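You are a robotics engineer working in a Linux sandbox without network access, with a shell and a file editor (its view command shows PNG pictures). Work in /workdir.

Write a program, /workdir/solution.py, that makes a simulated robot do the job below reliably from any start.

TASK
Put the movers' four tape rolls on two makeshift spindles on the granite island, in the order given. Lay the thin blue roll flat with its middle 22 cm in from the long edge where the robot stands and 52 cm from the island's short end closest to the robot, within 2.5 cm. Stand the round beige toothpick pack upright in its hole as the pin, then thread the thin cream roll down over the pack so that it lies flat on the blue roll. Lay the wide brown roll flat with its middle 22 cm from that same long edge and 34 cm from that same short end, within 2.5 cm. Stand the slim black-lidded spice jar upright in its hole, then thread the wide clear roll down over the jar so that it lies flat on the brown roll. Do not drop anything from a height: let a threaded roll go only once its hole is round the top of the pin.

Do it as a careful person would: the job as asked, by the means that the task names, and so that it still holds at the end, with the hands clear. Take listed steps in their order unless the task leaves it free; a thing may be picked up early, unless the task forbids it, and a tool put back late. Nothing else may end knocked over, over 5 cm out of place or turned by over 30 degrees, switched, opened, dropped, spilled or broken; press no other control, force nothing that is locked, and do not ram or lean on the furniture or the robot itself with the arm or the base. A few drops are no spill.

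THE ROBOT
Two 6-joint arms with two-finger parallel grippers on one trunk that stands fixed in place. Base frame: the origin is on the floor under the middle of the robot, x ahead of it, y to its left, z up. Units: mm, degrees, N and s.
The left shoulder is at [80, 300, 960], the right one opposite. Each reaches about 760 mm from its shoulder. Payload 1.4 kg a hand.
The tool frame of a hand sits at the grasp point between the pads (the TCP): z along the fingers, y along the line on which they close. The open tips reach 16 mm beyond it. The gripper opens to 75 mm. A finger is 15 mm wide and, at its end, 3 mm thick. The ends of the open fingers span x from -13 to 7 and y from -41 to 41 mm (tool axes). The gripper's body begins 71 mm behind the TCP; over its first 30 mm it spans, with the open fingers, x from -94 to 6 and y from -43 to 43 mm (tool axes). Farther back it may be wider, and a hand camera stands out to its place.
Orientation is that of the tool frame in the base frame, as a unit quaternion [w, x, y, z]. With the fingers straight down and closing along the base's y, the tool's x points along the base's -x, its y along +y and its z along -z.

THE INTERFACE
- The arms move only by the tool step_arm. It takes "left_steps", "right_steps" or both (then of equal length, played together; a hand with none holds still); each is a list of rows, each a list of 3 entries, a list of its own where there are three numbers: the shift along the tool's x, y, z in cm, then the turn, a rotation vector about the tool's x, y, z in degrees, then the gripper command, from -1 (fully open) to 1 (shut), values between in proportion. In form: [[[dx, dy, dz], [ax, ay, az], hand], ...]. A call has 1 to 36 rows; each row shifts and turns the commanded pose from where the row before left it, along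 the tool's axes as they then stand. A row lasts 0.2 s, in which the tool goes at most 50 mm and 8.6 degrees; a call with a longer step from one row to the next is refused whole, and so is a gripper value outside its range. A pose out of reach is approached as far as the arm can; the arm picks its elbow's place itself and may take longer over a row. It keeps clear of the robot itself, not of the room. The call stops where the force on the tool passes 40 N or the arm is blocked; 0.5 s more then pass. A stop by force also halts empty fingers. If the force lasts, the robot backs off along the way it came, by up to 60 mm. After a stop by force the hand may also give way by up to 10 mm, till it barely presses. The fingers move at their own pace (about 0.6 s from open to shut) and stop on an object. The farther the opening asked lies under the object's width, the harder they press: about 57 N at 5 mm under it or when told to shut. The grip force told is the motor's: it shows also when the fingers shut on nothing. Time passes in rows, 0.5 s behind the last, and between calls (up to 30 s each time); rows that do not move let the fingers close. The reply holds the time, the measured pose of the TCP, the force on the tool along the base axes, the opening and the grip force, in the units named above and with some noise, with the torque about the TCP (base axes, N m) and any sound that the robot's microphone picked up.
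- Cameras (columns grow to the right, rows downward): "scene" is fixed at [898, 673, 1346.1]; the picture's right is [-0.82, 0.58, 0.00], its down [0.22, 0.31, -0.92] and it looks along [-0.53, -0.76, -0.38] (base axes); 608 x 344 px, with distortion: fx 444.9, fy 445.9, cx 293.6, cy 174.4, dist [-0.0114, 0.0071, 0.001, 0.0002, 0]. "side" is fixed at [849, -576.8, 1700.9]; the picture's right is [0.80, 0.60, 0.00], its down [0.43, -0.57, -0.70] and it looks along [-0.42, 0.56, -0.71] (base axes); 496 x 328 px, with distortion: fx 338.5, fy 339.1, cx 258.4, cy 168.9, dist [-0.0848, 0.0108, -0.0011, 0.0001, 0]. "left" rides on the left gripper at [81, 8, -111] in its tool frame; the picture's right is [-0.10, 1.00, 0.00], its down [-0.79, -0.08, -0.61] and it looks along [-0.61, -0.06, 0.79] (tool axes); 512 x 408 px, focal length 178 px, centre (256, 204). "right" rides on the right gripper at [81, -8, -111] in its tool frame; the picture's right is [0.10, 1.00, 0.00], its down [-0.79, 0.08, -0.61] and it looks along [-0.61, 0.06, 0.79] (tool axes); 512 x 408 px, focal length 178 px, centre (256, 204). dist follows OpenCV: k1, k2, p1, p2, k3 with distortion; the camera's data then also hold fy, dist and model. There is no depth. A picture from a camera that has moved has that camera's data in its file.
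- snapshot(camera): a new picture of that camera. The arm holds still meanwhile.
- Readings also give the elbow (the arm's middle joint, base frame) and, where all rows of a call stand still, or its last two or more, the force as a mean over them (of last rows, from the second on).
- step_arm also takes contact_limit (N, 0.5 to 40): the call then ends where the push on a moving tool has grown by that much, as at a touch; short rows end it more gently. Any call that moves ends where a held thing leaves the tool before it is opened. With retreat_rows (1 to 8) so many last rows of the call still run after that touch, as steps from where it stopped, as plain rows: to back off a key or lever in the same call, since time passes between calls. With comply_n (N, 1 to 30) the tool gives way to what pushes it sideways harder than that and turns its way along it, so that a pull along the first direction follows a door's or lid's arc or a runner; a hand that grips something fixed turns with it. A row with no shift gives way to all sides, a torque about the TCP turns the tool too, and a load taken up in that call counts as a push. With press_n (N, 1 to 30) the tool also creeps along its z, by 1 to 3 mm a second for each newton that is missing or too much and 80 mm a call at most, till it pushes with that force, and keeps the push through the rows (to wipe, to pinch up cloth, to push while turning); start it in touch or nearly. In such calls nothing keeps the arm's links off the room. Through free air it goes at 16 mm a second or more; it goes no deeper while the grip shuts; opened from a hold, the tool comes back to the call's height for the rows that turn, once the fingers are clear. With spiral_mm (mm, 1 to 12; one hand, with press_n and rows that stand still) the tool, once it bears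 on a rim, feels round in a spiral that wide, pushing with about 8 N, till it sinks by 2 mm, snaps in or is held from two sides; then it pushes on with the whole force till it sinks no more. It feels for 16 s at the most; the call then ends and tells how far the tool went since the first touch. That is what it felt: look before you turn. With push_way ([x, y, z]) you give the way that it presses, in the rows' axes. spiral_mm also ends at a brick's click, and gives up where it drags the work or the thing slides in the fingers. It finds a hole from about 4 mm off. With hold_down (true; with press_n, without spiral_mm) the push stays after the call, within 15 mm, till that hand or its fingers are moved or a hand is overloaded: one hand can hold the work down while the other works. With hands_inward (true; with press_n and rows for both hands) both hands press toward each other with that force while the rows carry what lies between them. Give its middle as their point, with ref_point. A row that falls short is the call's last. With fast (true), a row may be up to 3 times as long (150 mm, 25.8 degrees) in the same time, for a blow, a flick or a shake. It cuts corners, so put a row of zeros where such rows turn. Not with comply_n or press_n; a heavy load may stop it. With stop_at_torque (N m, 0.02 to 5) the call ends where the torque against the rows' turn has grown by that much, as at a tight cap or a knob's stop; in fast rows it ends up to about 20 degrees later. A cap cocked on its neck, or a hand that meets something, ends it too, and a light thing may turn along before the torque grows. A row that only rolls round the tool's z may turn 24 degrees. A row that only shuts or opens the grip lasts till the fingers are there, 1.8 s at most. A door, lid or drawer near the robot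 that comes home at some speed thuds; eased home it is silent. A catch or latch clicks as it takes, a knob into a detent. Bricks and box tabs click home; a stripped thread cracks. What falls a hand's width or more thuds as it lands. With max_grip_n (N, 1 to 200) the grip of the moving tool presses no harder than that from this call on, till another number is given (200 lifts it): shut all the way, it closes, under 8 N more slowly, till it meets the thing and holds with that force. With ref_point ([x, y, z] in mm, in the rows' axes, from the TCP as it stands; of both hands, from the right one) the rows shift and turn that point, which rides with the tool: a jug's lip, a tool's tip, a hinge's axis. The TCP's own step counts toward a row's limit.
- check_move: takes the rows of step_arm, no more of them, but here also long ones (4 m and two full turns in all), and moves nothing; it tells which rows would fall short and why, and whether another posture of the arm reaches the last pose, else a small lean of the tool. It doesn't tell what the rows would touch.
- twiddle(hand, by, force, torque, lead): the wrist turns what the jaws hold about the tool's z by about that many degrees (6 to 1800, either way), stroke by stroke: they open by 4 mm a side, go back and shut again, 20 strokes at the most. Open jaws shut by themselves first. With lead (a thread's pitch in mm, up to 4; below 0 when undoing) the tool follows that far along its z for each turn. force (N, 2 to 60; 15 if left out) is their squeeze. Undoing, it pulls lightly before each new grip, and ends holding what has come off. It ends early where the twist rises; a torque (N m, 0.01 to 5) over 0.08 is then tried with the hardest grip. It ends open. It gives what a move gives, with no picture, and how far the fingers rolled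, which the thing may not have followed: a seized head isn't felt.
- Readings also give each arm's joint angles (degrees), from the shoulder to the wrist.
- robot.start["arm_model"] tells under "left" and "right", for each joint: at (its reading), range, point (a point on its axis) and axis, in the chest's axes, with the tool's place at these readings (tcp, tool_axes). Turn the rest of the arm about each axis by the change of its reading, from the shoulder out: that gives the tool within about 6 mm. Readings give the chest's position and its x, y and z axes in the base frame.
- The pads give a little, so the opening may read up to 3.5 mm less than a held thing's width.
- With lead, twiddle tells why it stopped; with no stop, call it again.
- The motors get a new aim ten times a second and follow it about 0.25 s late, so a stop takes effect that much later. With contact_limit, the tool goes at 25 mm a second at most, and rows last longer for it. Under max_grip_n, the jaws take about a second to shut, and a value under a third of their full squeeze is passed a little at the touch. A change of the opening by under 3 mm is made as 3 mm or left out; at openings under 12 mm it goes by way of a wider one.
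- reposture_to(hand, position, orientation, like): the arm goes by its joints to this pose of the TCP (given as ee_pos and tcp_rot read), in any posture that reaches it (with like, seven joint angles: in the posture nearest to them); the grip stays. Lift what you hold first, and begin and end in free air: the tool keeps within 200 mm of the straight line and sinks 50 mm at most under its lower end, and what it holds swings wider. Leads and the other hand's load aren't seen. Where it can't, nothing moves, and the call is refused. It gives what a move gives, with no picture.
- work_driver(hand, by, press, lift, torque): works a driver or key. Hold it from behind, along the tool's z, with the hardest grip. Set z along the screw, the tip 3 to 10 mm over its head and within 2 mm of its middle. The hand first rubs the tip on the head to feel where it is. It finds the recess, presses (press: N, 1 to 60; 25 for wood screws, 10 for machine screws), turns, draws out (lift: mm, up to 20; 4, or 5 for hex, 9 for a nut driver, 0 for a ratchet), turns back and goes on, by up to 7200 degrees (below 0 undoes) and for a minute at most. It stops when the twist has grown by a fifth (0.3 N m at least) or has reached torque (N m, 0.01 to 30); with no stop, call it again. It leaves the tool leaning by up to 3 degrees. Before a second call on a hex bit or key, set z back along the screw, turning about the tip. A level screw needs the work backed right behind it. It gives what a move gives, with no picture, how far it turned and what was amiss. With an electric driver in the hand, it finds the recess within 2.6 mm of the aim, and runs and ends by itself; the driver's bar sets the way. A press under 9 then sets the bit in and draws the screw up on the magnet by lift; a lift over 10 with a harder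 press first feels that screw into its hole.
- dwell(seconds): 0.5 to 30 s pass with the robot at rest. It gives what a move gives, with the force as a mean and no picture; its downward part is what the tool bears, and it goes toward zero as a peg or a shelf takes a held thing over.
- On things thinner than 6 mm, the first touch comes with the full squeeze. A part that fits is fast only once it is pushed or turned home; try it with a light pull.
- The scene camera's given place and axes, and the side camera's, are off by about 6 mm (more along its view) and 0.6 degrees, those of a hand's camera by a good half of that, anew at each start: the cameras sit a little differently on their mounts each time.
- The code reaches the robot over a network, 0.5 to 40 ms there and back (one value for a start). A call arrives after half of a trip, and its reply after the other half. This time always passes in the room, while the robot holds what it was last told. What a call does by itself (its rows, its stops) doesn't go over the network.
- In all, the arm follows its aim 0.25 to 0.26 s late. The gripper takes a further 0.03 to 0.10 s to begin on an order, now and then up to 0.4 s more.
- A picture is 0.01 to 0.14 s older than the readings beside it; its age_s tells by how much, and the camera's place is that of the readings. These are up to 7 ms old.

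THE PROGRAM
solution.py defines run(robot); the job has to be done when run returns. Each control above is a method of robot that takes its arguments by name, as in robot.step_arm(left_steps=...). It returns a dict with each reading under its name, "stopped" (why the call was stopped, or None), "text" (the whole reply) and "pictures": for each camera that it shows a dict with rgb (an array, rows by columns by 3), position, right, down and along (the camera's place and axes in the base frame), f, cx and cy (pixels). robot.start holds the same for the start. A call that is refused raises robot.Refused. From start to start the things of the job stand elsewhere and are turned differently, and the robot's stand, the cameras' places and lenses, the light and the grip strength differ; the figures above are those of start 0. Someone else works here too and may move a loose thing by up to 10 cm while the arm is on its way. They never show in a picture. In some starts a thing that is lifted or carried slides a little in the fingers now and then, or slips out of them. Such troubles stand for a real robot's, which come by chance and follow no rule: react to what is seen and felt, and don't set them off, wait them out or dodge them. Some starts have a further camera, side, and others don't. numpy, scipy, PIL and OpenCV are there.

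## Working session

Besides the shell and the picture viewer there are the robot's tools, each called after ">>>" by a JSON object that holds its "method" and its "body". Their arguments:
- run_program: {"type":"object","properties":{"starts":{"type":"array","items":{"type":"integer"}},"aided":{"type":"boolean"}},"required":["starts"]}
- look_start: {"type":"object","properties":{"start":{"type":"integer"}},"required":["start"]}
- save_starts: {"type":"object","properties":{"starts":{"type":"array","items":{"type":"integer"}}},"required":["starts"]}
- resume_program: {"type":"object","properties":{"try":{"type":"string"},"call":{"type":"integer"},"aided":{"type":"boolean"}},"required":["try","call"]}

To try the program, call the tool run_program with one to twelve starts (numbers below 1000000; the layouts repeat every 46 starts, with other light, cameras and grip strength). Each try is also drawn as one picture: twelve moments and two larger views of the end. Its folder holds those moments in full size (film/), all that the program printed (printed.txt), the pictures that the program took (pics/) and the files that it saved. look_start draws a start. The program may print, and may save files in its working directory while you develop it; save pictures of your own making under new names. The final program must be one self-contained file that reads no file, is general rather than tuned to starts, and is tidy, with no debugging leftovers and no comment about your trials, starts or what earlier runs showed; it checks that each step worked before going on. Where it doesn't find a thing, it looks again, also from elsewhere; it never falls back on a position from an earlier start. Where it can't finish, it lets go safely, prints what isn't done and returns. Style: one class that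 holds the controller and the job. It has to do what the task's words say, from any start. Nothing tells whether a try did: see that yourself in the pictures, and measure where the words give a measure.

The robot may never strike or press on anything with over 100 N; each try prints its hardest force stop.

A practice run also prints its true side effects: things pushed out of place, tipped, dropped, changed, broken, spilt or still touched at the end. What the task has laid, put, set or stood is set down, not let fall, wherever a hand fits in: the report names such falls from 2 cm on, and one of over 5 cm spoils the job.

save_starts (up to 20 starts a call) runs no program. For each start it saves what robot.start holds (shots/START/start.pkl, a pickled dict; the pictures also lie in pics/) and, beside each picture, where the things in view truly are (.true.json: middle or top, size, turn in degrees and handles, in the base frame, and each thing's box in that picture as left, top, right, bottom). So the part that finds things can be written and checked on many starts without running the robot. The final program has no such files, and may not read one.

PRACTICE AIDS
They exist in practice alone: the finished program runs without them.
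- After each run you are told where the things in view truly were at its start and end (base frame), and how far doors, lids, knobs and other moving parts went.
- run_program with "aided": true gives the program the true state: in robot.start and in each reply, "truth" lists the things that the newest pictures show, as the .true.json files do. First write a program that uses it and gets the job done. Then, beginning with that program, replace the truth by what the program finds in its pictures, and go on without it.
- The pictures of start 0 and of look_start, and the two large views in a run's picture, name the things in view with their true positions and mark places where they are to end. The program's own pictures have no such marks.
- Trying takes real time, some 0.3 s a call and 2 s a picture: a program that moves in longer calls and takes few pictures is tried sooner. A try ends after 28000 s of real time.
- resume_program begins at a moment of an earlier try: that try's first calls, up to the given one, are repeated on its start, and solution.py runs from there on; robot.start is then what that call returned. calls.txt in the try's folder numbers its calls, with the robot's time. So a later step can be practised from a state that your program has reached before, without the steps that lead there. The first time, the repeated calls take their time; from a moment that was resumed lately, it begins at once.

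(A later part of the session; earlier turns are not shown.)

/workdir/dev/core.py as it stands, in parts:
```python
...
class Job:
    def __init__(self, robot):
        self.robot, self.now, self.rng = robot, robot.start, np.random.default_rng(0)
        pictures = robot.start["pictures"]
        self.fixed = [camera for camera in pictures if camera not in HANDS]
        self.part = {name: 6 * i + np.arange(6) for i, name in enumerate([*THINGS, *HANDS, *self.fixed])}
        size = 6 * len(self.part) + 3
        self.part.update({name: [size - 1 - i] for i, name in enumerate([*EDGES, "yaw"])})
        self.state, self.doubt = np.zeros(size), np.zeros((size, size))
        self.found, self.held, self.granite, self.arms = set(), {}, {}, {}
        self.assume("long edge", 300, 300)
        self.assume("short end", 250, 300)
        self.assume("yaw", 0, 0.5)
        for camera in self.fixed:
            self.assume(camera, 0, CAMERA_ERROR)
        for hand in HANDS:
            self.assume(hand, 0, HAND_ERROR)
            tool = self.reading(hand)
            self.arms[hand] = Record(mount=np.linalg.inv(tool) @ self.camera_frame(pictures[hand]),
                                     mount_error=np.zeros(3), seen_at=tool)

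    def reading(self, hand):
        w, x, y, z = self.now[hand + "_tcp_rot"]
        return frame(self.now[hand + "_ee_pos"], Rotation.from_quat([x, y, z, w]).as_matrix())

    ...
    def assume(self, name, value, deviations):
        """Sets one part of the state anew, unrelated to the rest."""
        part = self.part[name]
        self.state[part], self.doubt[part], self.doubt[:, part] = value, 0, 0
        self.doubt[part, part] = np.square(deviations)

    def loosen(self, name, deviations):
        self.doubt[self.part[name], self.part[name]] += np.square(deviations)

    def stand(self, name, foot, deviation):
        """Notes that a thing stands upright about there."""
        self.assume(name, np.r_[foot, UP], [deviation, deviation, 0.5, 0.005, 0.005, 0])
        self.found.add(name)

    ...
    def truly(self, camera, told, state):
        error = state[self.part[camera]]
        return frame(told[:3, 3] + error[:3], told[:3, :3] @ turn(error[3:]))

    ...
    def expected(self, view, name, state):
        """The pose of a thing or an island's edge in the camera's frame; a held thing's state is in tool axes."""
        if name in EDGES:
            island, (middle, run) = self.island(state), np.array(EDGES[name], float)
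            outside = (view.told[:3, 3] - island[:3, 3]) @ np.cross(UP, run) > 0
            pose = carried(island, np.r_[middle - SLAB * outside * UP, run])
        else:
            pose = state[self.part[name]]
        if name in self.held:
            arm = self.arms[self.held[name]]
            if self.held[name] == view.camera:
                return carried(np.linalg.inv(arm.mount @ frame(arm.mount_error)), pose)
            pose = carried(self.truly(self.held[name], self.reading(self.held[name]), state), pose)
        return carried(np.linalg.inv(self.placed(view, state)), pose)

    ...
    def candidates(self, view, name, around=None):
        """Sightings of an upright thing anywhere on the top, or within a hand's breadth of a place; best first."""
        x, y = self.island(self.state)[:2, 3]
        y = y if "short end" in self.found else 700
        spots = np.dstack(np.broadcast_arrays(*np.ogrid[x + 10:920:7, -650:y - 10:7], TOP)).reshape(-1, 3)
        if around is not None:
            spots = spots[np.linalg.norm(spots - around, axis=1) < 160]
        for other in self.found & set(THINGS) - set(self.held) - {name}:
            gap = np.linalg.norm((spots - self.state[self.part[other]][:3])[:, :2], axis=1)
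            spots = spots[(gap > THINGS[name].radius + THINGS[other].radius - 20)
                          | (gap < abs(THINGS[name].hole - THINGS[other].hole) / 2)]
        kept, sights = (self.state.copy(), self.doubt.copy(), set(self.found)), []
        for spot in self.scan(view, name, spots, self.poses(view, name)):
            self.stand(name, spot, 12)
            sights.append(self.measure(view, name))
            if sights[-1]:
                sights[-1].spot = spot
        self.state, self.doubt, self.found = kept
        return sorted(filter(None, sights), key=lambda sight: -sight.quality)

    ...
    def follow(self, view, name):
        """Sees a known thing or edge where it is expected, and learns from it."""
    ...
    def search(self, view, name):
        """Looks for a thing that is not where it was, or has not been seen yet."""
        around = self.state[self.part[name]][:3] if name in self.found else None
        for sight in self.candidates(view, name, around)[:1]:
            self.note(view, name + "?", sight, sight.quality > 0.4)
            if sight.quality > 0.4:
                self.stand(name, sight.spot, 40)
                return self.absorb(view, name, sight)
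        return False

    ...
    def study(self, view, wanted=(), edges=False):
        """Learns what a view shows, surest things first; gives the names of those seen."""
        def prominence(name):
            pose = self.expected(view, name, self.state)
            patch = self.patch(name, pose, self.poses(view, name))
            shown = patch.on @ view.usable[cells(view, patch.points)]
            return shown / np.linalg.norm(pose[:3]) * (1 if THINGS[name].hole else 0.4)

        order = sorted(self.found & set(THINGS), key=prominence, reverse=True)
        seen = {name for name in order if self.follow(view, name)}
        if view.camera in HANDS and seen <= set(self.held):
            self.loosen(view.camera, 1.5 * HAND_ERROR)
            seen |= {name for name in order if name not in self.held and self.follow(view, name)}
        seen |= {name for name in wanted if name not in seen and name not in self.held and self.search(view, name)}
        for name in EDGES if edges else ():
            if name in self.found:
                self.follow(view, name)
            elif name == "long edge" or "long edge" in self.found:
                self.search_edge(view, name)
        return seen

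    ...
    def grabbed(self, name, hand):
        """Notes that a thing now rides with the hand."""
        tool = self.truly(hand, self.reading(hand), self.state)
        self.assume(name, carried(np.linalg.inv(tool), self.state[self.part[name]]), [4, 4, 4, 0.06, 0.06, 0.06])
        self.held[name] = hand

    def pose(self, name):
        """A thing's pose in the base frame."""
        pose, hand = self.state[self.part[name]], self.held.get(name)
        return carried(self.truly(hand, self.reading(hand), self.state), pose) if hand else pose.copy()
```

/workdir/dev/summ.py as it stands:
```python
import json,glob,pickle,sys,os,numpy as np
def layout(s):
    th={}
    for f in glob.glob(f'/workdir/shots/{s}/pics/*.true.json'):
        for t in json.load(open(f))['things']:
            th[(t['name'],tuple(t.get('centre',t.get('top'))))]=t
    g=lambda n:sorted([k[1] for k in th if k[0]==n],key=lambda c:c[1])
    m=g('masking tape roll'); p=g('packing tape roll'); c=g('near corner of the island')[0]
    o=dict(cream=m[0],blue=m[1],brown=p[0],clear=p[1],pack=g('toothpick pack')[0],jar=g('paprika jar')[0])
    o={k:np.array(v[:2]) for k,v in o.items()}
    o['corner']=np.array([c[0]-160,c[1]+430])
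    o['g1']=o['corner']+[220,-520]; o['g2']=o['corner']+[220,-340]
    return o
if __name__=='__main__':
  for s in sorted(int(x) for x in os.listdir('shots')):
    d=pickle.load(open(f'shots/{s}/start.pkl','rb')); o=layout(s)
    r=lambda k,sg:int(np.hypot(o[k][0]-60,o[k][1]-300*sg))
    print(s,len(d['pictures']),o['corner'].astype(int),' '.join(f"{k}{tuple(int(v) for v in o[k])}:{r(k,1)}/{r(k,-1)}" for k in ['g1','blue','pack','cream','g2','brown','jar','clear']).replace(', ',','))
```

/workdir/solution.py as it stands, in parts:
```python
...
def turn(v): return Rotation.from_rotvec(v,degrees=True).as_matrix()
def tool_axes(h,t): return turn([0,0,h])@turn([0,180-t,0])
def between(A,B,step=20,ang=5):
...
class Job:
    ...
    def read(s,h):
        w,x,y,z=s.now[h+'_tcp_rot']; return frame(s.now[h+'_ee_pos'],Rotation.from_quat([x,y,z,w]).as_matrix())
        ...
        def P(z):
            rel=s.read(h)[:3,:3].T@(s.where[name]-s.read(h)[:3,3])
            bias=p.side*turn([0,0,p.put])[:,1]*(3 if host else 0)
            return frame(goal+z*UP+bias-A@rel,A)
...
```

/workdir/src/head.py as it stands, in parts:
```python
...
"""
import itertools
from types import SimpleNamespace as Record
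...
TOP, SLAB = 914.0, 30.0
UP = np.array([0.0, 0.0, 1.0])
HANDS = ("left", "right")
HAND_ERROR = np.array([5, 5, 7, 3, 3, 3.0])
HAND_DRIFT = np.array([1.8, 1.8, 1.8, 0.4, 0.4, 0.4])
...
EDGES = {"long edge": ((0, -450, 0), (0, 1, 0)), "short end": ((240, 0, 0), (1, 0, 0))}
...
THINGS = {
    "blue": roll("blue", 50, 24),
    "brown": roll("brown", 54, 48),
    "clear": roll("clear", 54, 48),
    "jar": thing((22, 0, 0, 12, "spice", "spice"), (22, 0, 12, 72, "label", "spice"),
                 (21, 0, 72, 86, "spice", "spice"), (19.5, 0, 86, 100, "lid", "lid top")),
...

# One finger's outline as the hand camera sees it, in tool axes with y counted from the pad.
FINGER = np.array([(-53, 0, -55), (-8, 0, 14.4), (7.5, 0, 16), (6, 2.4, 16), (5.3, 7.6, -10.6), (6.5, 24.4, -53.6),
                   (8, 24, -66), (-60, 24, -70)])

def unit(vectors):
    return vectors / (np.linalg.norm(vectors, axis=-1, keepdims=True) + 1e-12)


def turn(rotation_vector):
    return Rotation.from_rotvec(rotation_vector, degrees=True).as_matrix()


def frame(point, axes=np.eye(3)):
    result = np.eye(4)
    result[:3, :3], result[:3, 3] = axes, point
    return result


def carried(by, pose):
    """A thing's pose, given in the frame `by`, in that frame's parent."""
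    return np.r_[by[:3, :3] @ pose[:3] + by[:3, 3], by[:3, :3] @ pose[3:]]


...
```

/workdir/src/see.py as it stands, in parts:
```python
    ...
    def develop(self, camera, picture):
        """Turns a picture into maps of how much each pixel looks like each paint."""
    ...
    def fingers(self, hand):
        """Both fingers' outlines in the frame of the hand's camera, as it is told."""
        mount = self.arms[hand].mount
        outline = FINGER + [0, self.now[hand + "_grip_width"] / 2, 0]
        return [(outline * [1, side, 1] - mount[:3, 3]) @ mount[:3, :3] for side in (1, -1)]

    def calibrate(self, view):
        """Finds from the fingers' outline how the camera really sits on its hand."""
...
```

```bash
cd /workdir/src; python3 - <<'EOF'
s=open('head.py').read()
s=s.replace('''def frame(point, axes=np.eye(3)):
    result = np.eye(4)
    result[:3, :3], result[:3, 3] = axes, point
    return result
''','''def twist(axes):
    return Rotation.from_matrix(axes).as_rotvec(degrees=True)


def frame(point, axes=np.eye(3)):
    """One frame, or a stack of them."""
    result = np.zeros(max(np.shape(point)[:-1], axes.shape[:-2], key=len) + (4, 4))
    result[..., :3, :3], result[..., :3, 3], result[..., 3, 3] = axes, point, 1
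    return result


def facing(heading, tilt):
    """The tool's axes with the fingers tilted from straight down toward a heading."""
    return turn([0, 0, heading]) @ turn([0, 180 - tilt, 0])


def between(start, end, pace):
    """Frames that lead evenly from one to the other, without the first."""
    shift, swing = end[:3, 3] - start[:3, 3], twist(start[:3, :3].T @ end[:3, :3])
    count = 1 + int(max(np.linalg.norm(shift) / pace, np.linalg.norm(swing) / 7))
    shares = np.arange(1, count + 1)[:, None] / count
    return frame(start[:3, 3] + shares * shift, start[:3, :3] @ turn(shares * swing))
''')
s=s.replace('''

def unit(vectors):''','''
# Balls round the hand (x, y, z, radius in tool axes): one finger, counted from its pad, and the rest.
FINGER_BALLS = np.array([(-1, 2, 11, 6), (-3, 3, -2, 10), (-8, 6, -20, 15), (-16, 12, -40, 22), (-16, 14, -62, 24),
                         (-55, 10, -62, 24)])
HAND_BALLS = np.array([(-20, 22, -88, 30), (-20, -22, -88, 30), (-68, 22, -88, 30), (-68, -22, -88, 30),
                       (-44, 0, -130, 35), (-44, 0, -170, 42), (-44, 0, -240, 45),
                       (20, 4, -122, 10), (45, 6, -122, 10), (65, 7, -122, 10), (88, 8, -120, 17)])
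HEADINGS = np.arange(-50, 51, 10)
IMPOSSIBLE = 1000

# Where the left hand waits and where else it looks from: place, heading and tilt. The right one mirrors it.
LOOKOUTS = [((330, 400, 1080), -15, 25), ((420, 170, 1110), -15, 35), ((360, 600, 1080), 5, 30)]


def unit(vectors):''')
s=s.replace('''
# One finger's outline''','''
# The steps in their order. Per thing: what it goes into or onto, the height at which it rests, how far over
# that it is let go, and how far over that it clears what is there.
STEPS = {
    "blue": Record(hosts=(), level=0, fall=0, rise=20, task="lay the blue roll in its place"),
    "pack": Record(hosts=("blue",), level=0, fall=0, rise=38, task="stand the toothpick pack in the blue roll"),
    "cream": Record(hosts=("blue", "pack"), level=24, fall=15, rise=55, task="thread the cream roll over the pack"),
    "brown": Record(hosts=(), level=0, fall=0, rise=20, task="lay the brown roll in its place"),
    "jar": Record(hosts=("brown",), level=0, fall=0, rise=62, task="stand the spice jar in the brown roll"),
    "clear": Record(hosts=("brown", "jar"), level=48, fall=0, rise=65, task="thread the clear roll over the jar"),
}
ASIDE = Record(hosts=(), level=0, fall=0, rise=20)
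SITES = {"blue": (220, -520), "brown": (220, -340)}

# One finger's outline''')
s=s.replace('''HANDS = ("left", "right")
''','''HANDS = {"left": 1, "right": -1}
''')
open('head.py','w').write(s)
s=open('init.py').read()
s=s.replace('''mount_error=np.zeros(3), seen_at=tool)
''','''mount_error=np.zeros(3), seen_at=tool, aim=tool, jaws=75, parked=False,
                                     chain=self.chain(robot.start["arm_model"][hand], robot.start["chest position"]))
''')
s=s.replace('''        self.found, self.held, self.granite, self.arms = set(), {}, {}, {}
''','''        self.found, self.held, self.granite, self.arms, self.setbacks = set(), {}, {}, {}, 0
''')
open('init.py','w').write(s)
s=open('know.py').read()
s=s.replace('''        tool = self.truly(hand, self.reading(hand), self.state)
        self.assume(name, carried(np.linalg.inv(tool), self.state[self.part[name]]), [4, 4, 4, 0.06, 0.06, 0.06])
        self.held[name] = hand
''','''        self.assume(name, carried(np.linalg.inv(self.tool(hand)), self.pose(name)), [4, 4, 4, 0.06, 0.06, 0.06])
        self.held[name] = hand

    def tool(self, hand):
        """Where the hand really is."""
        return self.truly(hand, self.reading(hand), self.state)
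''')
s=s.replace('''        return carried(self.truly(hand, self.reading(hand), self.state), pose) if hand else pose.copy()''','''        return carried(self.tool(hand), pose) if hand else pose.copy()''')
s=s.replace('''        kept, sights = (self.state''','''        if STEPS[name].level and self.found >= set(STEPS[name].hosts):
            spots = np.vstack([spots, self.goal(name)])
        kept, sights = (self.state''')
s=s.replace('''        seen |= {name for name in wanted if name not in seen and name not in self.held and self.search(view, name)}
''','''        seen |= {name for name in wanted if name not in seen and self.search(view, name)}
''')
s=s.replace('''        around = self.state[self.part[name]][:3] if name in self.found else None
''','''        if name in self.held:
            self.loosen(name, [7, 7, 7, 0.15, 0.15, 0.15])
            return self.follow(view, name)
        around = self.state[self.part[name]][:3] if name in self.found else None
''')
open('know.py','w').write(s)
EOF
cat > plan.py <<'EOF'

    # ---- Planning; `tools` are true frames of a hand, `aims` are frames as its motors read them

    @staticmethod
    def chain(model, chest):
        """An arm as three links in the upright plane that its first joint turns."""
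        points, axes, joints = np.add(model["point"], chest), np.array(model["axis"]), [1, 3, 4]
        wrist = points[6] + axes[6] * ((points[5] - points[6]) @ axes[6])
        flat = [complex((point - points[0]) @ np.cross(axes[1], UP), point[2]) for point in (*points[joints], wrist)]
        return Record(base=points[0], shoulder=flat[0], links=np.diff(flat), at=np.array(model["at"])[joints],
                      limits=np.array(model["range"])[joints], wrist=model["tool_axes"] @ (wrist - chest - model["tcp"]))

    def outward(self, hand, points):
        return unit((points - self.arms[hand].chain.base) * [1, 1, 0])

    def aims(self, hand, tools):
        error = self.state[self.part[hand]]
        return frame(-error[:3]) @ tools @ frame(np.zeros(3), turn(-error[3:]))

    def reach(self, hand, aims):
        """About how many mm the arm has to spare at each aim."""
        chain = self.arms[hand].chain
        wrist = aims[..., :3, 3] + aims[..., :3, :3] @ chain.wrist
        outward, lengths = self.outward(hand, wrist), abs(chain.links)
        x, y, z, place = ((v * outward).sum(-1) + 1j * v[..., 2]
                          for v in (*np.moveaxis(aims[..., :3, :3], -1, 0), wrist - chain.base * [1, 1, 0]))
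        span = place - lengths[2] * z / abs(z) - chain.shoulder
        cosine = (lengths[0] ** 2 + abs(span) ** 2 - lengths[1] ** 2) / (2 * lengths[0] * abs(span))
        upper = lengths[0] * np.exp(1j * (np.angle(span) + np.arccos(np.clip(cosine, -1, 1))))
        joints = chain.at - np.diff(np.angle(np.stack([upper, span - upper, z], -1) / chain.links, True), prepend=0)
        bend, spin = np.arccos(np.minimum(abs(z), 1)), np.arctan2((y / z).imag, -(x / z).imag)
        degrees = np.minimum(np.minimum(joints - chain.limits[:, 0], chain.limits[:, 1] - joints).min(-1),
                             np.minimum(85 - np.degrees(bend), 115 - abs(np.degrees(spin))))
        return np.minimum(lengths[:2].sum() - abs(span), 3 * degrees)

    def balls(self, hand, jaws):
        finger = FINGER_BALLS + [0, jaws / 2, 0, 0]
        return np.vstack([finger, finger * [1, -1, 1, 1], HAND_BALLS * [1, HANDS[hand], 1, 1]])

    def load(self, name):
        """Balls along the rims of a held thing, in tool axes."""
        shape, ring = THINGS[name], turn(np.arange(0, 360, 30)[:, None] * UP)[:, :, 0]
        rims = np.vstack([(shape.radius - 8) * ring + height * UP for height in (10, shape.height - 10)])
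        body = np.linalg.inv(self.grip(name))
        return np.c_[rims @ body[:3, :3].T + body[:3, 3], np.full(len(rims), 10)]

    def room(self, tools, balls, ignored):
        """How far the balls stay from the top and from the things on it."""
        points = (tools[..., :3, :3] @ balls[:, :3].T).swapaxes(-1, -2) + tools[..., None, :3, 3]
        gaps = points[..., 2] - TOP + 6
        for name in self.found & set(THINGS) - set(self.held) - set(ignored):
            offsets = points - self.pose(name)[:3]
            beside = np.hypot(offsets[..., 0], offsets[..., 1]) - THINGS[name].radius
            above = offsets[..., 2] - THINGS[name].height
            gaps = np.minimum(gaps, np.where(np.minimum(beside, above) > 0, np.hypot(beside, above),
                                             np.maximum(beside, above)))
        return (gaps - balls[:, 3]).min(-1)

    @staticmethod
    def grips(name):
        """Ways to take a thing, as tool frames counted from its foot, and their costs.

        A roll is pinched by its wall, a pin near its top; a pin at arm's length with the fingertips alone.
        """
        shape, ways = THINGS[name], []
        for tilt in range(20, 54, 3) if shape.hole else range(29, 90, 3):
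            axes = facing(0, tilt)
            if shape.hole:
                depth = 12 + shape.height / 8
                for side in (1, -1):
                    tip = [0.35 * depth * np.tan(np.radians(tilt)), side * ((shape.radius + shape.hole) / 2 - 1.5),
                           shape.height - depth]
                    ways.append((frame(tip - axes @ [3, 0, 16], axes), 0.2 * tilt))
            else:
                depth = 14 if name == "pack" else 6 + 10 * np.cos(np.radians(tilt))
                ways += [(frame([-short, 0, shape.height - depth], axes), 0.2 * tilt + 0.08 * short ** 2)
                         for short in (0, 6, 12, 17, 21) if short <= 20 * np.sin(np.radians(tilt)) + 2]
        return map(np.array, zip(*ways))

    def grip(self, name):
        """The tool's frame counted from the foot of the thing that it holds."""
        foot, axis = np.split(self.state[self.part[name]], 2)
        axis = unit(axis)
        ahead = unit(np.cross([0, 1, 0], axis))
        return np.linalg.inv(frame(foot, np.array([ahead, np.cross(axis, ahead), axis]).T))

    @staticmethod
    def backed(tools, up, back=0):
        """Tools raised, and drawn back against their heading."""
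        return frame(up * UP - back * unit(np.cross(tools[..., :3, 1], UP))) @ tools

    def stances(self, hand, name, grips, foot, step=None, ignored=()):
        """For each grip the heading's turn and the cost of taking the thing at a place, or of putting it there."""
        shape, outward = THINGS[name], self.outward(hand, foot)
        turns = turn((np.degrees(np.arctan2(outward[1], outward[0])) + HEADINGS)[:, None] * UP)
        tools = frame(foot, turns)[:, None] @ grips
        if step:
            way, jaws = [(step.fall, 0), (step.rise + 5, 0)], 24 if shape.hole else 75
            ignored = (*ignored, *step.hosts) if shape.hole else ignored
        else:
            way, jaws = [(0, 0), (35, 0) if shape.hole else (15, 55)], 46 if shape.hole else 75
        path = np.stack([self.backed(tools, *offset) for offset in way])
        reach = self.reach(hand, self.aims(hand, path)).min(0)
        room = self.room(path, self.balls(hand, jaws), (name, *ignored)).min(0)
        cost = (0.05 * abs(HEADINGS[:, None]) + 0.05 * np.maximum(20 - reach, 0) ** 2
                + 0.04 * np.maximum(25 - room, 0) ** 2 + IMPOSSIBLE * ((reach < 1) | (room < 3)))
        return turns[cost.argmin(0)], cost.min(0) + IMPOSSIBLE * (self.gap(name, foot, step, ignored) < 8)

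    def gap(self, name, foot, step, ignored=()):
        """How far from the others a thing would stand that is put there."""
        others = self.found & set(THINGS) - {name, *step.hosts, *ignored} if step else ()
        return min((np.linalg.norm((self.pose(other)[:3] - foot)[:2]) - THINGS[other].radius - THINGS[name].radius
                    for other in others), default=np.inf)

    def plan(self, name, source, target, step, hands=HANDS, ignored=()):
        """The cheapest hand and grip that carry a thing from one place to the other."""
        grips, own_costs = self.grips(name)
        middle, plans = np.mean([self.goal(site) for site in SITES], 0), []
        for hand in hands:
            turns, costs = self.stances(hand, name, grips, source, None, ignored)
            costs += own_costs + self.stances(hand, name, grips, target, step, ignored)[1]
            costs += 4 * (grips[:, 1, 3] * (source - middle)[1] > 44 * 200)
            costs += self.rng.uniform(0, min(self.setbacks, 4), len(costs))
            best = costs.argmin()
            plans.append(Record(name=name, hand=hand, step=step, target=target, cost=costs[best],
                                stance=frame(np.zeros(3), turns[best]) @ grips[best]))
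        return min(plans, key=lambda plan: plan.cost)

    def spare_spots(self, name):
        """Free places on the top for setting a thing aside."""
        island = self.island(self.state)
        spots = [carried(island, np.r_[x, y, 0, UP])[:3] for x in (80, 150, 220) for y in range(-740, -79, 60)]
        return [spot for spot in spots if self.gap(name, spot, ASIDE) > 35
                and all(np.linalg.norm(spot - self.goal(site)) > 140 for site in SITES)]

    def choose(self, name):
        """The next carry toward a step: the step itself, or one that sets its thing or an obstacle aside."""
        source, step = self.pose(name)[:3], STEPS[name]
        direct = self.plan(name, source, self.goal(name), step)
        if direct.cost < IMPOSSIBLE:
            return direct
        for other in list(STEPS)[list(STEPS).index(name):]:
            plans = [self.plan(other, self.pose(other)[:3], spot, ASIDE) for spot in self.spare_spots(other)]
            for plan in plans:
                kept = self.pose(other)
                self.state[self.part[other][:3]] = plan.target
                plan.cost += self.plan(name, self.pose(name)[:3], self.goal(name), step).cost
                self.state[self.part[other]] = kept
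            if plans and min(plan.cost for plan in plans) < IMPOSSIBLE:
                return min(plans, key=lambda plan: plan.cost)
        raise RuntimeError(f"the {name} is out of reach or hemmed in")

    def route(self, hand, goal):
        """Corners of a short way to the goal that keeps the hand and its load off everything."""
        start, balls = self.tool(hand), self.balls(hand, self.now[hand + "_grip_width"])
        balls = np.vstack([balls, *(self.load(name) for name in self.held if self.held[name] == hand)])
        ends = np.array([start, goal])
        at_ends = np.minimum(self.room(ends, balls, ()), 25)
        offsets = (0, 0), (30, 0), (60, 0), (100, 0), (30, 30), (60, 40), (100, 60), (60, 90), (110, 110), (150, 150)
        raised = [[frame(up * UP - back * self.outward(hand, end[:3, 3])) @ end for up, back in offsets] for end in ends]

        def cost(corners):
            path = np.concatenate([between(*leg, 15) for leg in itertools.pairwise([start, *corners])])
            from_ends = np.linalg.norm(path[:, None, :3, 3] - ends[:, :3, 3], axis=2)
            wanted = np.minimum((at_ends + 0.4 * from_ends).min(1), 30)
            return (np.linalg.norm(np.diff(path[:, :3, 3], axis=0, prepend=ends[:1, :3, 3]), axis=1).sum()
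                    + 60 * np.maximum(wanted - self.room(path, balls, ()), 0).max()
                    + 500 * np.maximum(1 - self.reach(hand, self.aims(hand, path)), 0).max())

        return min(((*pair, goal) for pair in itertools.product(*raised)), key=cost)
EOF
cat > move.py <<'EOF'

    # ---- Moving

    def move(self, hand, aims=(), pace=30, rest=0, **options):
        """Commands the hand through the aims; raises RuntimeError if it is stopped or loses its load."""
        arm, path = self.arms[hand], [self.arms[hand].aim]
        for aim in aims:
            path += list(between(path[-1], aim, pace))
        path = np.array(path + path[-1:] * rest)
        rows = [[(step[:3, 3] / 10).tolist(), twist(step[:3, :3]).tolist(), float(1 - arm.jaws / 37.5)]
                for step in np.linalg.inv(path[:-1]) @ path[1:]]
        arm.aim, arm.parked = path[-1], False
        for first in range(0, len(rows), 36):
            self.now = self.robot.step_arm(**{hand + "_steps": rows[first:first + 36]}, **options)
            trouble = self.now["stopped"] or next((key for key in self.now if "out of reach" in key), None)
            if trouble:
                arm.aim = self.reading(hand)
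            for name in list(self.held):
                if self.now[self.held[name] + "_grip_width"] < 6:
                    self.lose(name)
                    trouble = f"the {name} has slipped out of the fingers"
            if trouble:
                raise RuntimeError(trouble)

    def lose(self, name):
        foot = self.pose(name)[:3]
        del self.held[name]
        self.stand(name, np.r_[foot[:2], TOP], 20)
        self.unsure.add(name)

    def set_jaws(self, hand, width, **options):
        self.arms[hand].jaws = min(width, 75)
        self.move(hand, rest=3, **options)

    def reachable(self, hand, aim):
        """The nearest aim that the arm reaches, drawn back and tilted up as little as may be."""
        backs, tilts = np.reshape(np.mgrid[0:60:1.5, 0:16:3], (2, -1, 1))
        aims = frame(-backs * self.outward(hand, aim[:3, 3])) @ aim @ frame(np.zeros(3), turn(tilts * [0, -1, 0]))
        return aims[np.argmin((backs + 5 * tilts)[:, 0] + 100 * np.maximum(0.5 - self.reach(hand, aims), 0))]

    def travel(self, hand, goal):
        """Goes round the things to a goal in free air."""
        sag = max(self.arms[hand].aim[2, 3] - self.reading(hand)[2, 3], 0)
        aims = [self.reachable(hand, frame(sag * UP) @ self.aims(hand, tool)) for tool in self.route(hand, goal)]
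        self.move(hand, aims, 20 if self.held else 30)

    def steer(self, hand, goal, point=(0, 0, 0), stride=14):
        """Leads a point of the tool straight to where the goal has it, making up for sag and friction."""
        arm, point = self.arms[hand], np.r_[point, 1]
        start, end = (self.tool(hand) @ point)[:3], (goal @ point)[:3]
        count = 1 + int(np.linalg.norm(end - start) / stride)
        for index in range(1, count + 5):
            tool = self.tool(hand)
            shift = start + (end - start) * min(index / count, 1) - (tool @ point)[:3]
            swing = twist(goal[:3, :3] @ tool[:3, :3].T)
            swing *= 0.7 * (np.linalg.norm(swing) > 2)
            lag = (arm.aim - self.reading(hand))[:3, 3]
            if index > count and (abs(shift) < [1.3, 1.3, 2]).all() or lag[2] < -20 or np.linalg.norm(lag) > 40:
                break
            shift *= min(1.5 * stride / np.linalg.norm(shift), 1) * np.array([1, 1, 0.85])
            pivot = (arm.aim @ point)[:3]
            aim = frame(pivot + shift, turn(swing)) @ frame(-pivot) @ arm.aim
            self.move(hand, [self.reachable(hand, aim)], 12)

    def rise(self, hand, height):
        self.steer(hand, self.backed(self.tool(hand), height), stride=25)

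    def go_to_lookout(self, hand, index=0):
        place, heading, tilt = LOOKOUTS[index]
        if index or not self.arms[hand].parked:
            self.travel(hand, frame(np.multiply(place, [1, HANDS[hand], 1]), facing(HANDS[hand] * heading, tilt)))
            self.arms[hand].parked = index == 0

    def park(self, but=None):
        for hand in HANDS:
            if hand != but:
                self.go_to_lookout(hand)
EOF
cat > job.py <<'EOF'

    # ---- The job

    def picture(self, camera):
        return self.robot.snapshot(camera=camera)["pictures"][camera]

    def look(self, camera, wanted=(), edges=False):
        seen = self.study(self.develop(camera, self.picture(camera)), wanted, edges)
        self.unsure -= seen
        return seen

    def begin(self):
        """Takes stock of the room, brings the hands over the top and finds how their cameras sit."""
        for camera in self.fixed:
            self.unsure -= self.study(self.develop(camera, self.robot.start["pictures"][camera]), THINGS, True)
        for hand, arm in self.arms.items():
            self.move(hand, [frame(max(1020 - arm.aim[2, 3], 0) * UP) @ arm.aim])
        self.park()
        for hand in HANDS:
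            picture = self.picture(hand)
            self.calibrate(self.develop(hand, picture))
            self.unsure -= self.study(self.develop(hand, picture), THINGS, True)

    def survey(self):
        """Looks from one place after another till every thing and edge is found, first nearby and then anywhere."""
        views = [(camera, None) for camera in self.fixed]
        views += [(hand, index) for index in range(len(LOOKOUTS)) for hand in HANDS]
        for _ in range(2):
            for camera, lookout in views:
                if not self.unsure and self.found >= set(EDGES):
                    return
                self.park(but=camera)
                if camera in HANDS:
                    self.go_to_lookout(camera, lookout)
                self.look(camera, [name for name in THINGS if name in self.unsure], True)
            self.found -= self.unsure
        if self.unsure or not self.found >= set(EDGES):
            raise LookupError("not found: " + ", ".join({*THINGS, *EDGES} - self.found))

    def goal(self, name):
        """Where a thing's foot belongs."""
        if name in SITES:
            return carried(self.island(self.state), np.r_[SITES[name], 0, UP])[:3]
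        return np.r_[self.pose(STEPS[name].hosts[-1])[:2], TOP + STEPS[name].level]

    def done(self, name):
        hosts = STEPS[name].hosts
        if not self.found >= {name, *hosts, *EDGES} or name in self.held or name in self.unsure:
            return False
        if hosts:
            inner, outer = sorted((THINGS[name], THINGS[hosts[-1]]), key=lambda shape: shape.hole)
            play = outer.hole - inner.radius + 7
        else:
            play = 22 if any(self.done(pin) for pin in STEPS if STEPS[pin].hosts == (name,)) else 12
        miss, axis = np.split(self.pose(name) - np.r_[self.goal(name), 0, 0, 0], 2)
        return np.hypot(*miss[:2]) < play and abs(miss[2]) < 9 and unit(axis)[2] > np.cos(np.radians(10))

    def sight(self, hand, name):
        """Makes sure by a picture that the thing is still where the hand is going."""
        expected = self.pose(name)[:3]
        if name not in self.look(hand, [name]):
            self.unsure.add(name)
            raise RuntimeError(f"the {name} is not in sight")
        if np.linalg.norm(self.pose(name)[:3] - expected) > 20:
            raise RuntimeError(f"the {name} is not where it was")

    def pick(self, plan):
        name, hand, shape = plan.name, plan.hand, THINGS[plan.name]
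        stance = lambda *offset: self.backed(frame(self.pose(name)[:3]) @ plan.stance, *offset)
        self.park(but=hand)
        self.arms[hand].jaws = 46 if shape.hole else 75
        self.travel(hand, stance(75, 50) if shape.hole else stance(70, 110))
        self.sight(hand, name)
        plan = self.plan(name, self.pose(name)[:3], plan.target, plan.step, [hand])
        if plan.cost >= IMPOSSIBLE:
            raise RuntimeError(f"the {hand} hand has no way to the {name}")
        near = (35, 0) if shape.hole else (15, 55)
        self.travel(hand, stance(*near))
        self.steer(hand, stance(*near))
        self.sight(hand, name)
        for _ in range(3):
            self.steer(hand, stance(0))
            self.sight(hand, name)
            miss = abs((self.tool(hand) - stance(0))[:3, 3] @ np.array([plan.stance[:3, 1], UP]).T)
            if (miss < [3, 3.5]).all() and np.linalg.norm((self.tool(hand) - stance(0))[:3, 3]) < 6:
                break
        if (miss > 8).any():
            raise RuntimeError(f"the fingers do not get round the {name}")
        self.set_jaws(hand, 0, max_grip_n=30 if name == "pack" else 200)
        width = shape.radius - shape.hole + 3 if shape.hole else 2 * shape.radius - 4
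        if abs(self.now[hand + "_grip_width"] - width) > 8:
            raise RuntimeError(f"the fingers have not caught the {name}")
        self.grabbed(name, hand)
        self.rise(hand, 35)
        self.look(hand, [name])

    def put(self, name, step, target):
        """Brings the held thing over its place, lines it up by pictures, lowers it and lets go."""
        hand, shape = self.held[name], THINGS[name]
        turns, costs = self.stances(hand, name, self.grip(name)[None], target, step)
        if costs[0] >= IMPOSSIBLE:
            raise RuntimeError(f"the {name} cannot be put down as it is held")
        in_hand = lambda: self.state[self.part[name]][:3]
        bias = turns[0][:, 1] * np.sign(self.grip(name)[1, 3]) * (3 if step.level else 0)
        place = lambda: (self.goal(name) if step is STEPS[name] else target) + bias
        stance = lambda height: frame(place() + height * UP, turns[0]) @ self.grip(name)
        self.travel(hand, stance(step.rise + 8))
        for attempt in range(6):
            seen = self.look(hand, [name, *step.hosts[:1]])
            if step.hosts and not seen & set(step.hosts):
                self.unsure |= set(step.hosts)
            if not all(map(self.done, step.hosts)) or np.linalg.norm(place() - target) > 25:
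                raise RuntimeError(f"the place for the {name} is not as it was")
            miss = self.pose(name)[:3] - place() - step.rise * UP
            if attempt and name in seen and np.hypot(*miss[:2]) < 2 + 0.6 * attempt:
                break
            self.steer(hand, stance(step.rise), in_hand())
        else:
            raise RuntimeError(f"the {name} does not line up")
        for _ in range(3):
            self.steer(hand, stance(step.fall), in_hand(), 9)
            self.look(hand)
            miss = self.pose(name)[:3] - place() - step.fall * UP
            if miss[2] < 4 and np.hypot(*miss[:2]) < 6:
                break
        if miss[2] > 10:
            raise RuntimeError(f"the {name} does not go down")
        self.release(name, step)

    def release(self, name, step):
        """Opens the fingers, draws them out and sees how the thing lies."""
        foot, hand = np.r_[self.pose(name)[:2], TOP + step.level], self.held.pop(name)
        self.assume(name, np.r_[foot, UP], [5, 5, 5, 0.07, 0.07, 0])
        self.unsure.add(name)
        self.set_jaws(hand, self.now[hand + "_grip_width"] + (7 if step.level else 14 if THINGS[name].hole else 25))
        self.rise(hand, 40)
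        self.travel(hand, self.backed(self.tool(hand), 20, 45))
        if name in self.look(hand, [name]) and self.done(name):
            self.stand(name, np.r_[self.pose(name)[:2], foot[2]], 2.5)

    def recover(self):
        """Gets the hands clear after a setback, and sets a held thing aside."""
        for hand, arm in self.arms.items():
            if not arm.parked:
                if hand not in self.held.values() and arm.jaws == 0:
                    self.set_jaws(hand, self.now[hand + "_grip_width"] + 20)
                self.rise(hand, np.clip(TOP + 140 - self.tool(hand)[2, 3], 0, 50))
        for name, hand in list(self.held.items()):
            self.look(hand, [name])
            cost = lambda spot: (self.stances(hand, name, self.grip(name)[None], spot, ASIDE)[1][0]
                                 + 0.1 * np.linalg.norm(spot - self.pose(name)[:3]))
            self.put(name, ASIDE, min(self.spare_spots(name), key=cost))

    def work(self):
        """Carries things till every step holds, also after a last look with the hands clear."""
        checked, troubled = False, False
        for _ in range(30):
            try:
                if troubled:
                    self.recover()
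                troubled = False
                self.survey()
                name = next((name for name in STEPS if not self.done(name)), None)
                if name:
                    checked, plan = False, self.choose(name)
                    self.pick(plan)
                    self.put(plan.name, plan.step, plan.target)
                elif checked:
                    return self.park()
                else:
                    checked, self.unsure = True, {name for name in THINGS if THINGS[name].hole}
            except RuntimeError as trouble:
                print("Setback:", trouble)
                troubled, self.setbacks = True, self.setbacks + 1

    def let_go(self):
        """Lowers whatever is still held till it touches, and takes the hands away."""
        for name, hand in list(self.held.items()):
            with contextlib.suppress(RuntimeError):
                down = frame((TOP - 5 - self.pose(name)[2]) * UP) @ self.arms[hand].aim
                self.move(hand, [self.reachable(hand, down)], 5, contact_limit=15)
            if name in self.held:
                self.release(name, ASIDE)
        self.park()

    def run(self):
        for phase in (self.begin, self.work, self.let_go):
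            try:
                phase()
            except (RuntimeError, LookupError, self.robot.Refused) as trouble:
                print("Stopped:", trouble)
        left = [step.task for name, step in STEPS.items() if not self.done(name)]
        print("Not done: " + "; ".join(left) if left else "Both spindles are done.")


def run(robot):
    Job(robot).run()
EOF
sed -i 's/^import itertools/import contextlib\nimport itertools/' head.py
sed -i 's/        self.found, self.held, self.granite, self.arms, self.setbacks = set(), {}, {}, {}, 0/        self.found, self.unsure, self.held, self.granite, self.arms, self.setbacks = set(), set(THINGS), {}, {}, {}, 0/' init.py
cat > build.sh <<'EOF'
cd /workdir/src; cat head.py init.py see.py know.py plan.py move.py job.py > ../dev/core.py
cat ../dev/core.py ../dev/harness.py > ../solution.py
EOF
cat > ../dev/harness.py <<'EOF'


class Dev(Job):
    def __init__(s, robot):
        s.log, s.txt, s.tag = [], '', ''
        super().__init__(robot)
    def note(s, v, n, si, good):
        s.txt += f" {n}:" + (f"{si.colours:.2f}/{si.edges:.2f}/{getattr(si,'surprise',-1):.0f}{'' if good else '!'}" if si else '-')
    def picture(s, camera):
        r = s.robot.snapshot(camera=camera); s.last = dict(r['pictures'][camera]); s.truth = r.get('truth')
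        return r['pictures'][camera]
    def study(s, view, wanted=(), edges=False):
        import copy, sys
        before = copy.deepcopy({k: v for k, v in vars(s).items() if k not in ('robot', 'log', 'last', 'now', 'truth')})
        s.txt = ''; seen = super().study(view, wanted, edges)
        where = '<'.join(f.name + ':' + str(f.lineno) for f in __import__('traceback').extract_stack()[::-1][1:4] if f.name not in ('look', 'sight', 'work', 'run'))
        err = ''
        if getattr(s, 'truth', None):
            kinds = {'masking tape roll': ['cream', 'blue'], 'packing tape roll': ['brown', 'clear'], 'toothpick pack': ['pack'], 'paprika jar': ['jar']}
            for t in s.truth:
                ks = [k for k in kinds.get(t['name'], []) if k in s.found]
                if ks:
                    d = {k: s.pose(k)[:3] + unit(s.pose(k)[3:]) * THINGS[k].height / 2 - t['centre'] for k in ks}; k = min(d, key=lambda k: np.linalg.norm(d[k]))
                    if k in s.held or k in wanted or np.linalg.norm(d[k]) > 10 or t['tilt'] > 3: err += f" {k}{d[k]}t{t['tilt']}"
        print(f"  #{len(s.log)} look {view.camera} {where} H{s.state[s.part[view.camera]]}{err} |{s.txt.replace(':-','-')}")
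        if hasattr(s, 'last'):
            pic = dict(s.last); pic['rgb'] = cv2.imencode('.png', np.asarray(pic['rgb']))[1]
        else: pic = None
        s.log.append(dict(before=before, now={k: v for k, v in s.now.items() if k != 'pictures'}, pic=pic, cam=view.camera, wanted=list(wanted), edges=edges, where=where, truth=getattr(s, 'truth', None), after=s.state.copy()))
        return seen
    def plan(s, *a, **k):
        return super().plan(*a, **k)
    def pick(s, p):
        print(f"PICK {p.name} {p.hand} cost {p.cost:.0f} tilt {np.degrees(np.arccos(-p.stance[2,2])):.0f} off {p.stance[:3,3]} at {s.pose(p.name)[:3]} to {p.target} aside {p.step is ASIDE} t={s.now['clock']} call {s.calls}")
        super().pick(p)
    def steer(s, hand, goal, point=(0, 0, 0), stride=14):
        c = s.calls; super().steer(hand, goal, point, stride); q = np.r_[point, 1]
        print(f"  steer {s.calls-c} miss{((s.tool(hand)-goal)@q)[:3]} ang {np.linalg.norm(twist(goal[:3,:3].T@s.tool(hand)[:3,:3])):.1f} lag{(s.arms[hand].aim-s.reading(hand))[:3,3]} F{s.now[hand+'_ft_force']} w{s.now[hand+'_grip_width']}")
    def set_jaws(s, hand, width, **k):
        super().set_jaws(hand, width, **k); print('  jaws', round(width), s.now[hand + '_grip_width'], s.now[hand + '_finger_force'])
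    def release(s, name, step):
        print('  RELEASE', name, s.pose(name)[:3] - s.goal(name), 'tilt', round(np.degrees(np.arccos(unit(s.pose(name)[3:])[2])), 1))
        super().release(name, step); print('  LIES', name, s.pose(name)[:3] - s.goal(name), s.done(name))
    @property
    def calls(s): return s.robot.calls


class Counter:
    def __init__(s, robot): s.r, s.calls, s.start, s.Refused = robot, 0, robot.start, robot.Refused
    def step_arm(s, **k):
        s.calls += 1; r = s.r.step_arm(**k)
        if r['stopped'] or any('sound' in x or 'heard' in x for x in r): print('  REPLY', {a: b for a, b in r.items() if a not in ('text', 'pictures', 'truth') and 'left' not in a and 'right' not in a and 'chest' not in a})
        return r
    def snapshot(s, **k): s.calls += 1; return s.r.snapshot(**k)


def run(robot):
    import sys, pickle, io
    np.set_printoptions(precision=1, suppress=True, linewidth=200)
    out = sys.stdout; sys.stdout = open('notes.txt', 'w', buffering=1)
    j = Dev(Counter(robot))
    try: j.run()
    finally:
        print('END', {n: (j.pose(n)[:3]).round().tolist() for n in THINGS}, j.island(j.state)[:2, 3], 'calls', j.calls)
        sys.stdout = out; pickle.dump(j.log, open('log.pkl', 'wb'))
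        print(''.join(l for l in open('notes.txt') if l.startswith(('Setback', 'Stopped', 'Not done', 'Both', '  REPLY')) or 'aside True' in l)[-900:])
EOF
sh build.sh; cd ../dev; cat > p1.py <<'EOF'
import sys,time,pickle,numpy as np
from core import *
from summ import layout
np.set_printoptions(precision=0,suppress=True,linewidth=200)
def job(s):
    j=Job(Record(start=pickle.load(open(f'../shots/{s}/start.pkl','rb')))); o=layout(s)
    for n in THINGS: j.stand(n,np.r_[o[n],TOP],1)
    j.assume('long edge',o['corner'][0],1); j.assume('short end',o['corner'][1],1); j.found|=set(EDGES); j.unsure=set()
    return j
def one(s):
    j=job(s); out=f'{s}:'; t=time.time()
    for _ in range(12):
        n=next((n for n in STEPS if not j.done(n)),None)
        if not n: break
        try: p=j.choose(n)
        except RuntimeError as e: out+=' FAIL '+str(e); break
        out+=f" {p.name}{'*'+str(p.target[:2]) if p.step is ASIDE else ''} {p.hand[0]}{np.degrees(np.arccos(-p.stance[2,2])):.0f}"+(f"s{np.hypot(*p.stance[:2,3]):.0f}" if p.name in('jar','pack') else '')+f"/{p.cost:.0f}"
        j.stand(p.name,p.target,1)
    return out+f' {time.time()-t:.1f}s'
if __name__=='__main__':
    from multiprocessing import Pool
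    with Pool(2) as P: print('\n'.join(P.map(one,[int(a) for a in sys.argv[1:]] or range(34),1)))
EOF
export OMP_NUM_THREADS=1; python3 --version; python3 p1.py
```

```text
Python 3.13.15
0: blue r32/14 pack r56s0/13 cream r41/12 brown l26/6 jar l50s0/10 clear l41/8 0.1s
1: blue r26/13 pack r47s0/12 cream r32/10 brown l35/7 jar l50s0/10 clear l47/9 0.1s
2: blue r32/14 pack r59s0/14 cream r41/12 brown l26/6 jar l62s0/17 clear l41/8 0.1s
3: blue r20/12 pack r41s0/12 cream r29/10 brown r38/8 jar l65s0/14 clear l53/18 0.1s
4: blue r47/17 pack r59s0/14 cream r50/17 brown l35/7 jar l68s0/17 clear l47/11 0.1s
5: blue r32/14 pack r47s0/12 cream r38/12 brown l26/6 jar l59s0/15 clear l41/8 0.1s
6: blue r38/15 pack r53s0/13 cream r44/13 brown l41/8 jar l74s0/18 clear l53/11 0.1s
7: blue r38/15 pack r59s0/14 cream r44/13 brown l41/8 clear*[460. -70.] l38/83 jar l83s17/75 clear l53/11 2.2s
8: blue r32/14 pack r50s0/13 cream r41/12 brown l26/6 jar l56s0/14 clear l41/8 0.1s
9: blue r32/14 pack r47s0/12 cream r41/12 brown l26/6 jar l53s0/11 clear l41/8 0.1s
10: blue r41/16 pack r56s0/13 cream r47/14 brown l38/8 jar l62s0/14 clear l50/10 0.1s
11: blue r32/14 pack r59s0/14 cream r38/12 brown l26/6 jar l53s0/11 clear l41/8 0.1s
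12: blue r32/14 pack r56s0/14 cream r38/12 brown l50/10 jar l74s0/15 clear*[460. -50.] l38/31 clear r53/23 0.5s
13: blue r29/13 pack r47s0/12 cream r35/11 brown l32/6 jar l50s0/10 clear l44/9 0.1s
14: blue r32/14 pack r56s0/14 cream r38/12 brown r47/9 jar l83s0/50 clear*[460. -50.] l38/31 clear r53/23 0.5s
15: blue r29/14 pack r50s0/16 cream r38/13 brown r38/8 clear*[460.  90.] l41/86 jar l83s17/78 clear r50/10 2.1s
16: blue r20/12 pack r41s0/12 cream r32/11 brown r32/7 jar l83s6/58 clear l53/18 0.1s
17: blue r38/15 pack r62s0/18 cream r44/13 brown l41/8 clear*[ 460. -130.] l44/51 jar l80s6/42 clear l53/11 2.1s
18: blue r35/14 pack r62s0/15 cream r41/12 brown l44/9 jar l74s0/17 clear l53/12 0.1s
19: blue r26/13 pack r44s0/12 cream r32/10 brown l35/7 jar l50s0/10 clear l47/10 0.1s
20: blue l44/17 pack r62s0/18 cream r50/17 brown l35/7 jar l77s0/36 clear l47/9 0.1s
21: blue r44/16 pack r50s0/13 cream r50/14 brown l23/5 jar l50s0/10 clear l38/8 0.1s
22: blue r41/16 pack r62s0/15 cream r47/14 brown l38/8 jar l53s0/11 clear l50/10 0.1s
23: blue r20/12 pack r50s0/13 cream r38/12 brown r26/5 jar l83s17/75 clear r53/16 0.1s
24: blue r35/14 pack r62s0/15 cream r41/12 brown l44/9 jar l77s6/26 clear l53/12 0.1s
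25: blue r32/14 pack r56s0/13 cream r41/12 brown l26/6 jar l50s0/10 clear l41/8 0.1s
26: blue r32/14 pack r59s0/15 cream r41/12 brown l26/6 jar l50s0/10 clear l41/9 0.1s
27: blue r41/16 pack r62s0/15 cream r47/14 brown l38/8 jar l62s0/13 clear l50/10 0.1s
28: blue r29/13 pack r44s0/12 cream r35/11 brown l32/6 jar l53s0/11 clear l44/10 0.1s
29: blue r32/14 pack r44s0/12 cream r38/12 brown l26/6 jar l53s0/11 clear l41/8 0.1s
30: blue r26/13 pack r56s0/13 cream r38/11 brown l35/7 jar l71s0/15 clear l47/10 0.1s
31: blue r26/13 pack r47s0/12 cream r32/10 brown l35/7 jar l47s0/9 clear l47/10 0.1s
32: blue r32/14 pack r56s0/14 cream r41/12 brown l26/6 jar l50s0/10 clear l41/8 0.1s
33: blue r41/16 pack r65s6/28 cream r47/14 brown l38/8 jar l80s6/30 clear l50/10 0.1s
```

>>> {"method": "run_program", "body": {"starts": [0,27], "aided": true}}

```text
start 0: the program ran to its end; ended at 212 s after 244 calls; force stops 0; side effects: none; picture: runs/008_start0/film.png
truly, at the start (base frame, mm): masking tape roll middle [392.0, -105.0, 926.0], turned -57.0 degrees; near corner of the island top [490.0, 50.0, 914.0], turned -90.0 degrees; toothpick pack middle [685.0, -110.0, 947.0], turned -90.0 degrees; masking tape roll middle [606.0, -233.0, 926.0], turned 87.0 degrees; packing tape roll middle [398.0, 236.0, 938.0], turned 177.0 degrees; paprika jar middle [640.0, 101.0, 964.0], turned -4.0 degrees; packing tape roll middle [597.0, 298.0, 938.0], turned -87.0 degrees; cutlery top drawer middle [549.0, 140.0, 769.0], slid to 0.0 (shut 0.0, open 430.0); toddler drawer middle [547.0, -560.0, 768.0], slid to 0.0 (shut 0.0, open 430.0); drinking glass middle [670.0, -450.0, 969.0], turned -90.0 degrees
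truly, at the end (base frame, mm): masking tape roll middle [553.0, -42.0, 926.0], turned -56.0 degrees; near corner of the island top [490.0, 50.0, 914.0], turned -90.0 degrees; toothpick pack middle [557.0, -44.0, 947.0], turned -80.0 degrees; masking tape roll middle [556.0, -42.0, 950.0], turned 110.0 degrees; packing tape roll middle [554.0, 135.0, 938.0], turned 174.0 degrees; paprika jar middle [552.0, 136.0, 964.0], turned -4.0 degrees; packing tape roll middle [552.0, 133.0, 986.0], turned -117.0 degrees; drinking glass middle [670.0, -450.0, 969.0], turned -90.0 degrees; drinking glass middle [680.0, -550.0, 969.0], turned -90.0 degrees; toddler drawer middle [547.0, -560.0, 768.0], slid to 0.0 (shut 0.0, open 430.0)
truly, parts that move: cutlery top drawer slides from 0 (shut) to 430 (open) mm: 0 at the start, 0 to 0 on the way, 0 at the end; toddler drawer slides from 0 (shut) to 430 (open) mm: 0 at the start, 0 to 0 on the way, 0 at the end; cutlery second drawer slides from 0 (shut) to 430 (open) mm: 0 at the start, 0 to 0 on the way, 0 at the end; wipes tub lid turns from 0 (shut) to 110 (open) degrees: -0 at the start, -0 to -0 on the way, -0 at the end
Both spindles are done.

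start 27: the program ran to its end; ended at 217 s after 250 calls; force stops 0; side effects: none; picture: runs/008_start27/film.png
truly, at the start (base frame, mm): masking tape roll middle [487.0, -96.0, 926.0], turned 8.0 degrees; near corner of the island top [540.0, 50.0, 914.0], turned -90.0 degrees; toothpick pack middle [700.0, -60.0, 947.0], turned -90.0 degrees; masking tape roll middle [608.0, -256.0, 926.0], turned 154.0 degrees; packing tape roll middle [474.0, 244.0, 938.0], turned -98.0 degrees; paprika jar middle [730.0, 257.0, 964.0], turned -116.0 degrees; packing tape roll middle [620.0, 370.0, 938.0], turned -90.0 degrees; cutlery top drawer middle [599.0, 140.0, 769.0], slid to 0.0 (shut 0.0, open 430.0); toddler drawer middle [597.0, -560.0, 768.0], slid to 0.0 (shut 0.0, open 430.0); drinking glass middle [720.0, -450.0, 969.0], turned -90.0 degrees
truly, at the end (base frame, mm): masking tape roll middle [600.0, -37.0, 926.0], turned 11.0 degrees; near corner of the island top [540.0, 50.0, 914.0], turned -90.0 degrees; toothpick pack middle [603.0, -37.0, 947.0], turned -84.0 degrees; masking tape roll middle [604.0, -33.0, 950.0], turned 175.0 degrees; packing tape roll middle [601.0, 141.0, 938.0], turned -102.0 degrees; paprika jar middle [605.0, 140.0, 964.0], turned -129.0 degrees; packing tape roll middle [605.0, 139.0, 986.0], turned -124.0 degrees; drinking glass middle [720.0, -450.0, 969.0], turned -90.0 degrees
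truly, parts that move: cutlery top drawer slides from 0 (shut) to 430 (open) mm: 0 at the start, 0 to 0 on the way, 0 at the end; toddler drawer slides from 0 (shut) to 430 (open) mm: 0 at the start, 0 to 0 on the way, 0 at the end; cutlery second drawer slides from 0 (shut) to 430 (open) mm: 0 at the start, 0 to 0 on the way, 0 at the end; wipes tub lid turns from 0 (shut) to 110 (open) degrees: -0 at the start, -0 to -0 on the way, -0 at the end
Both spindles are done.
```

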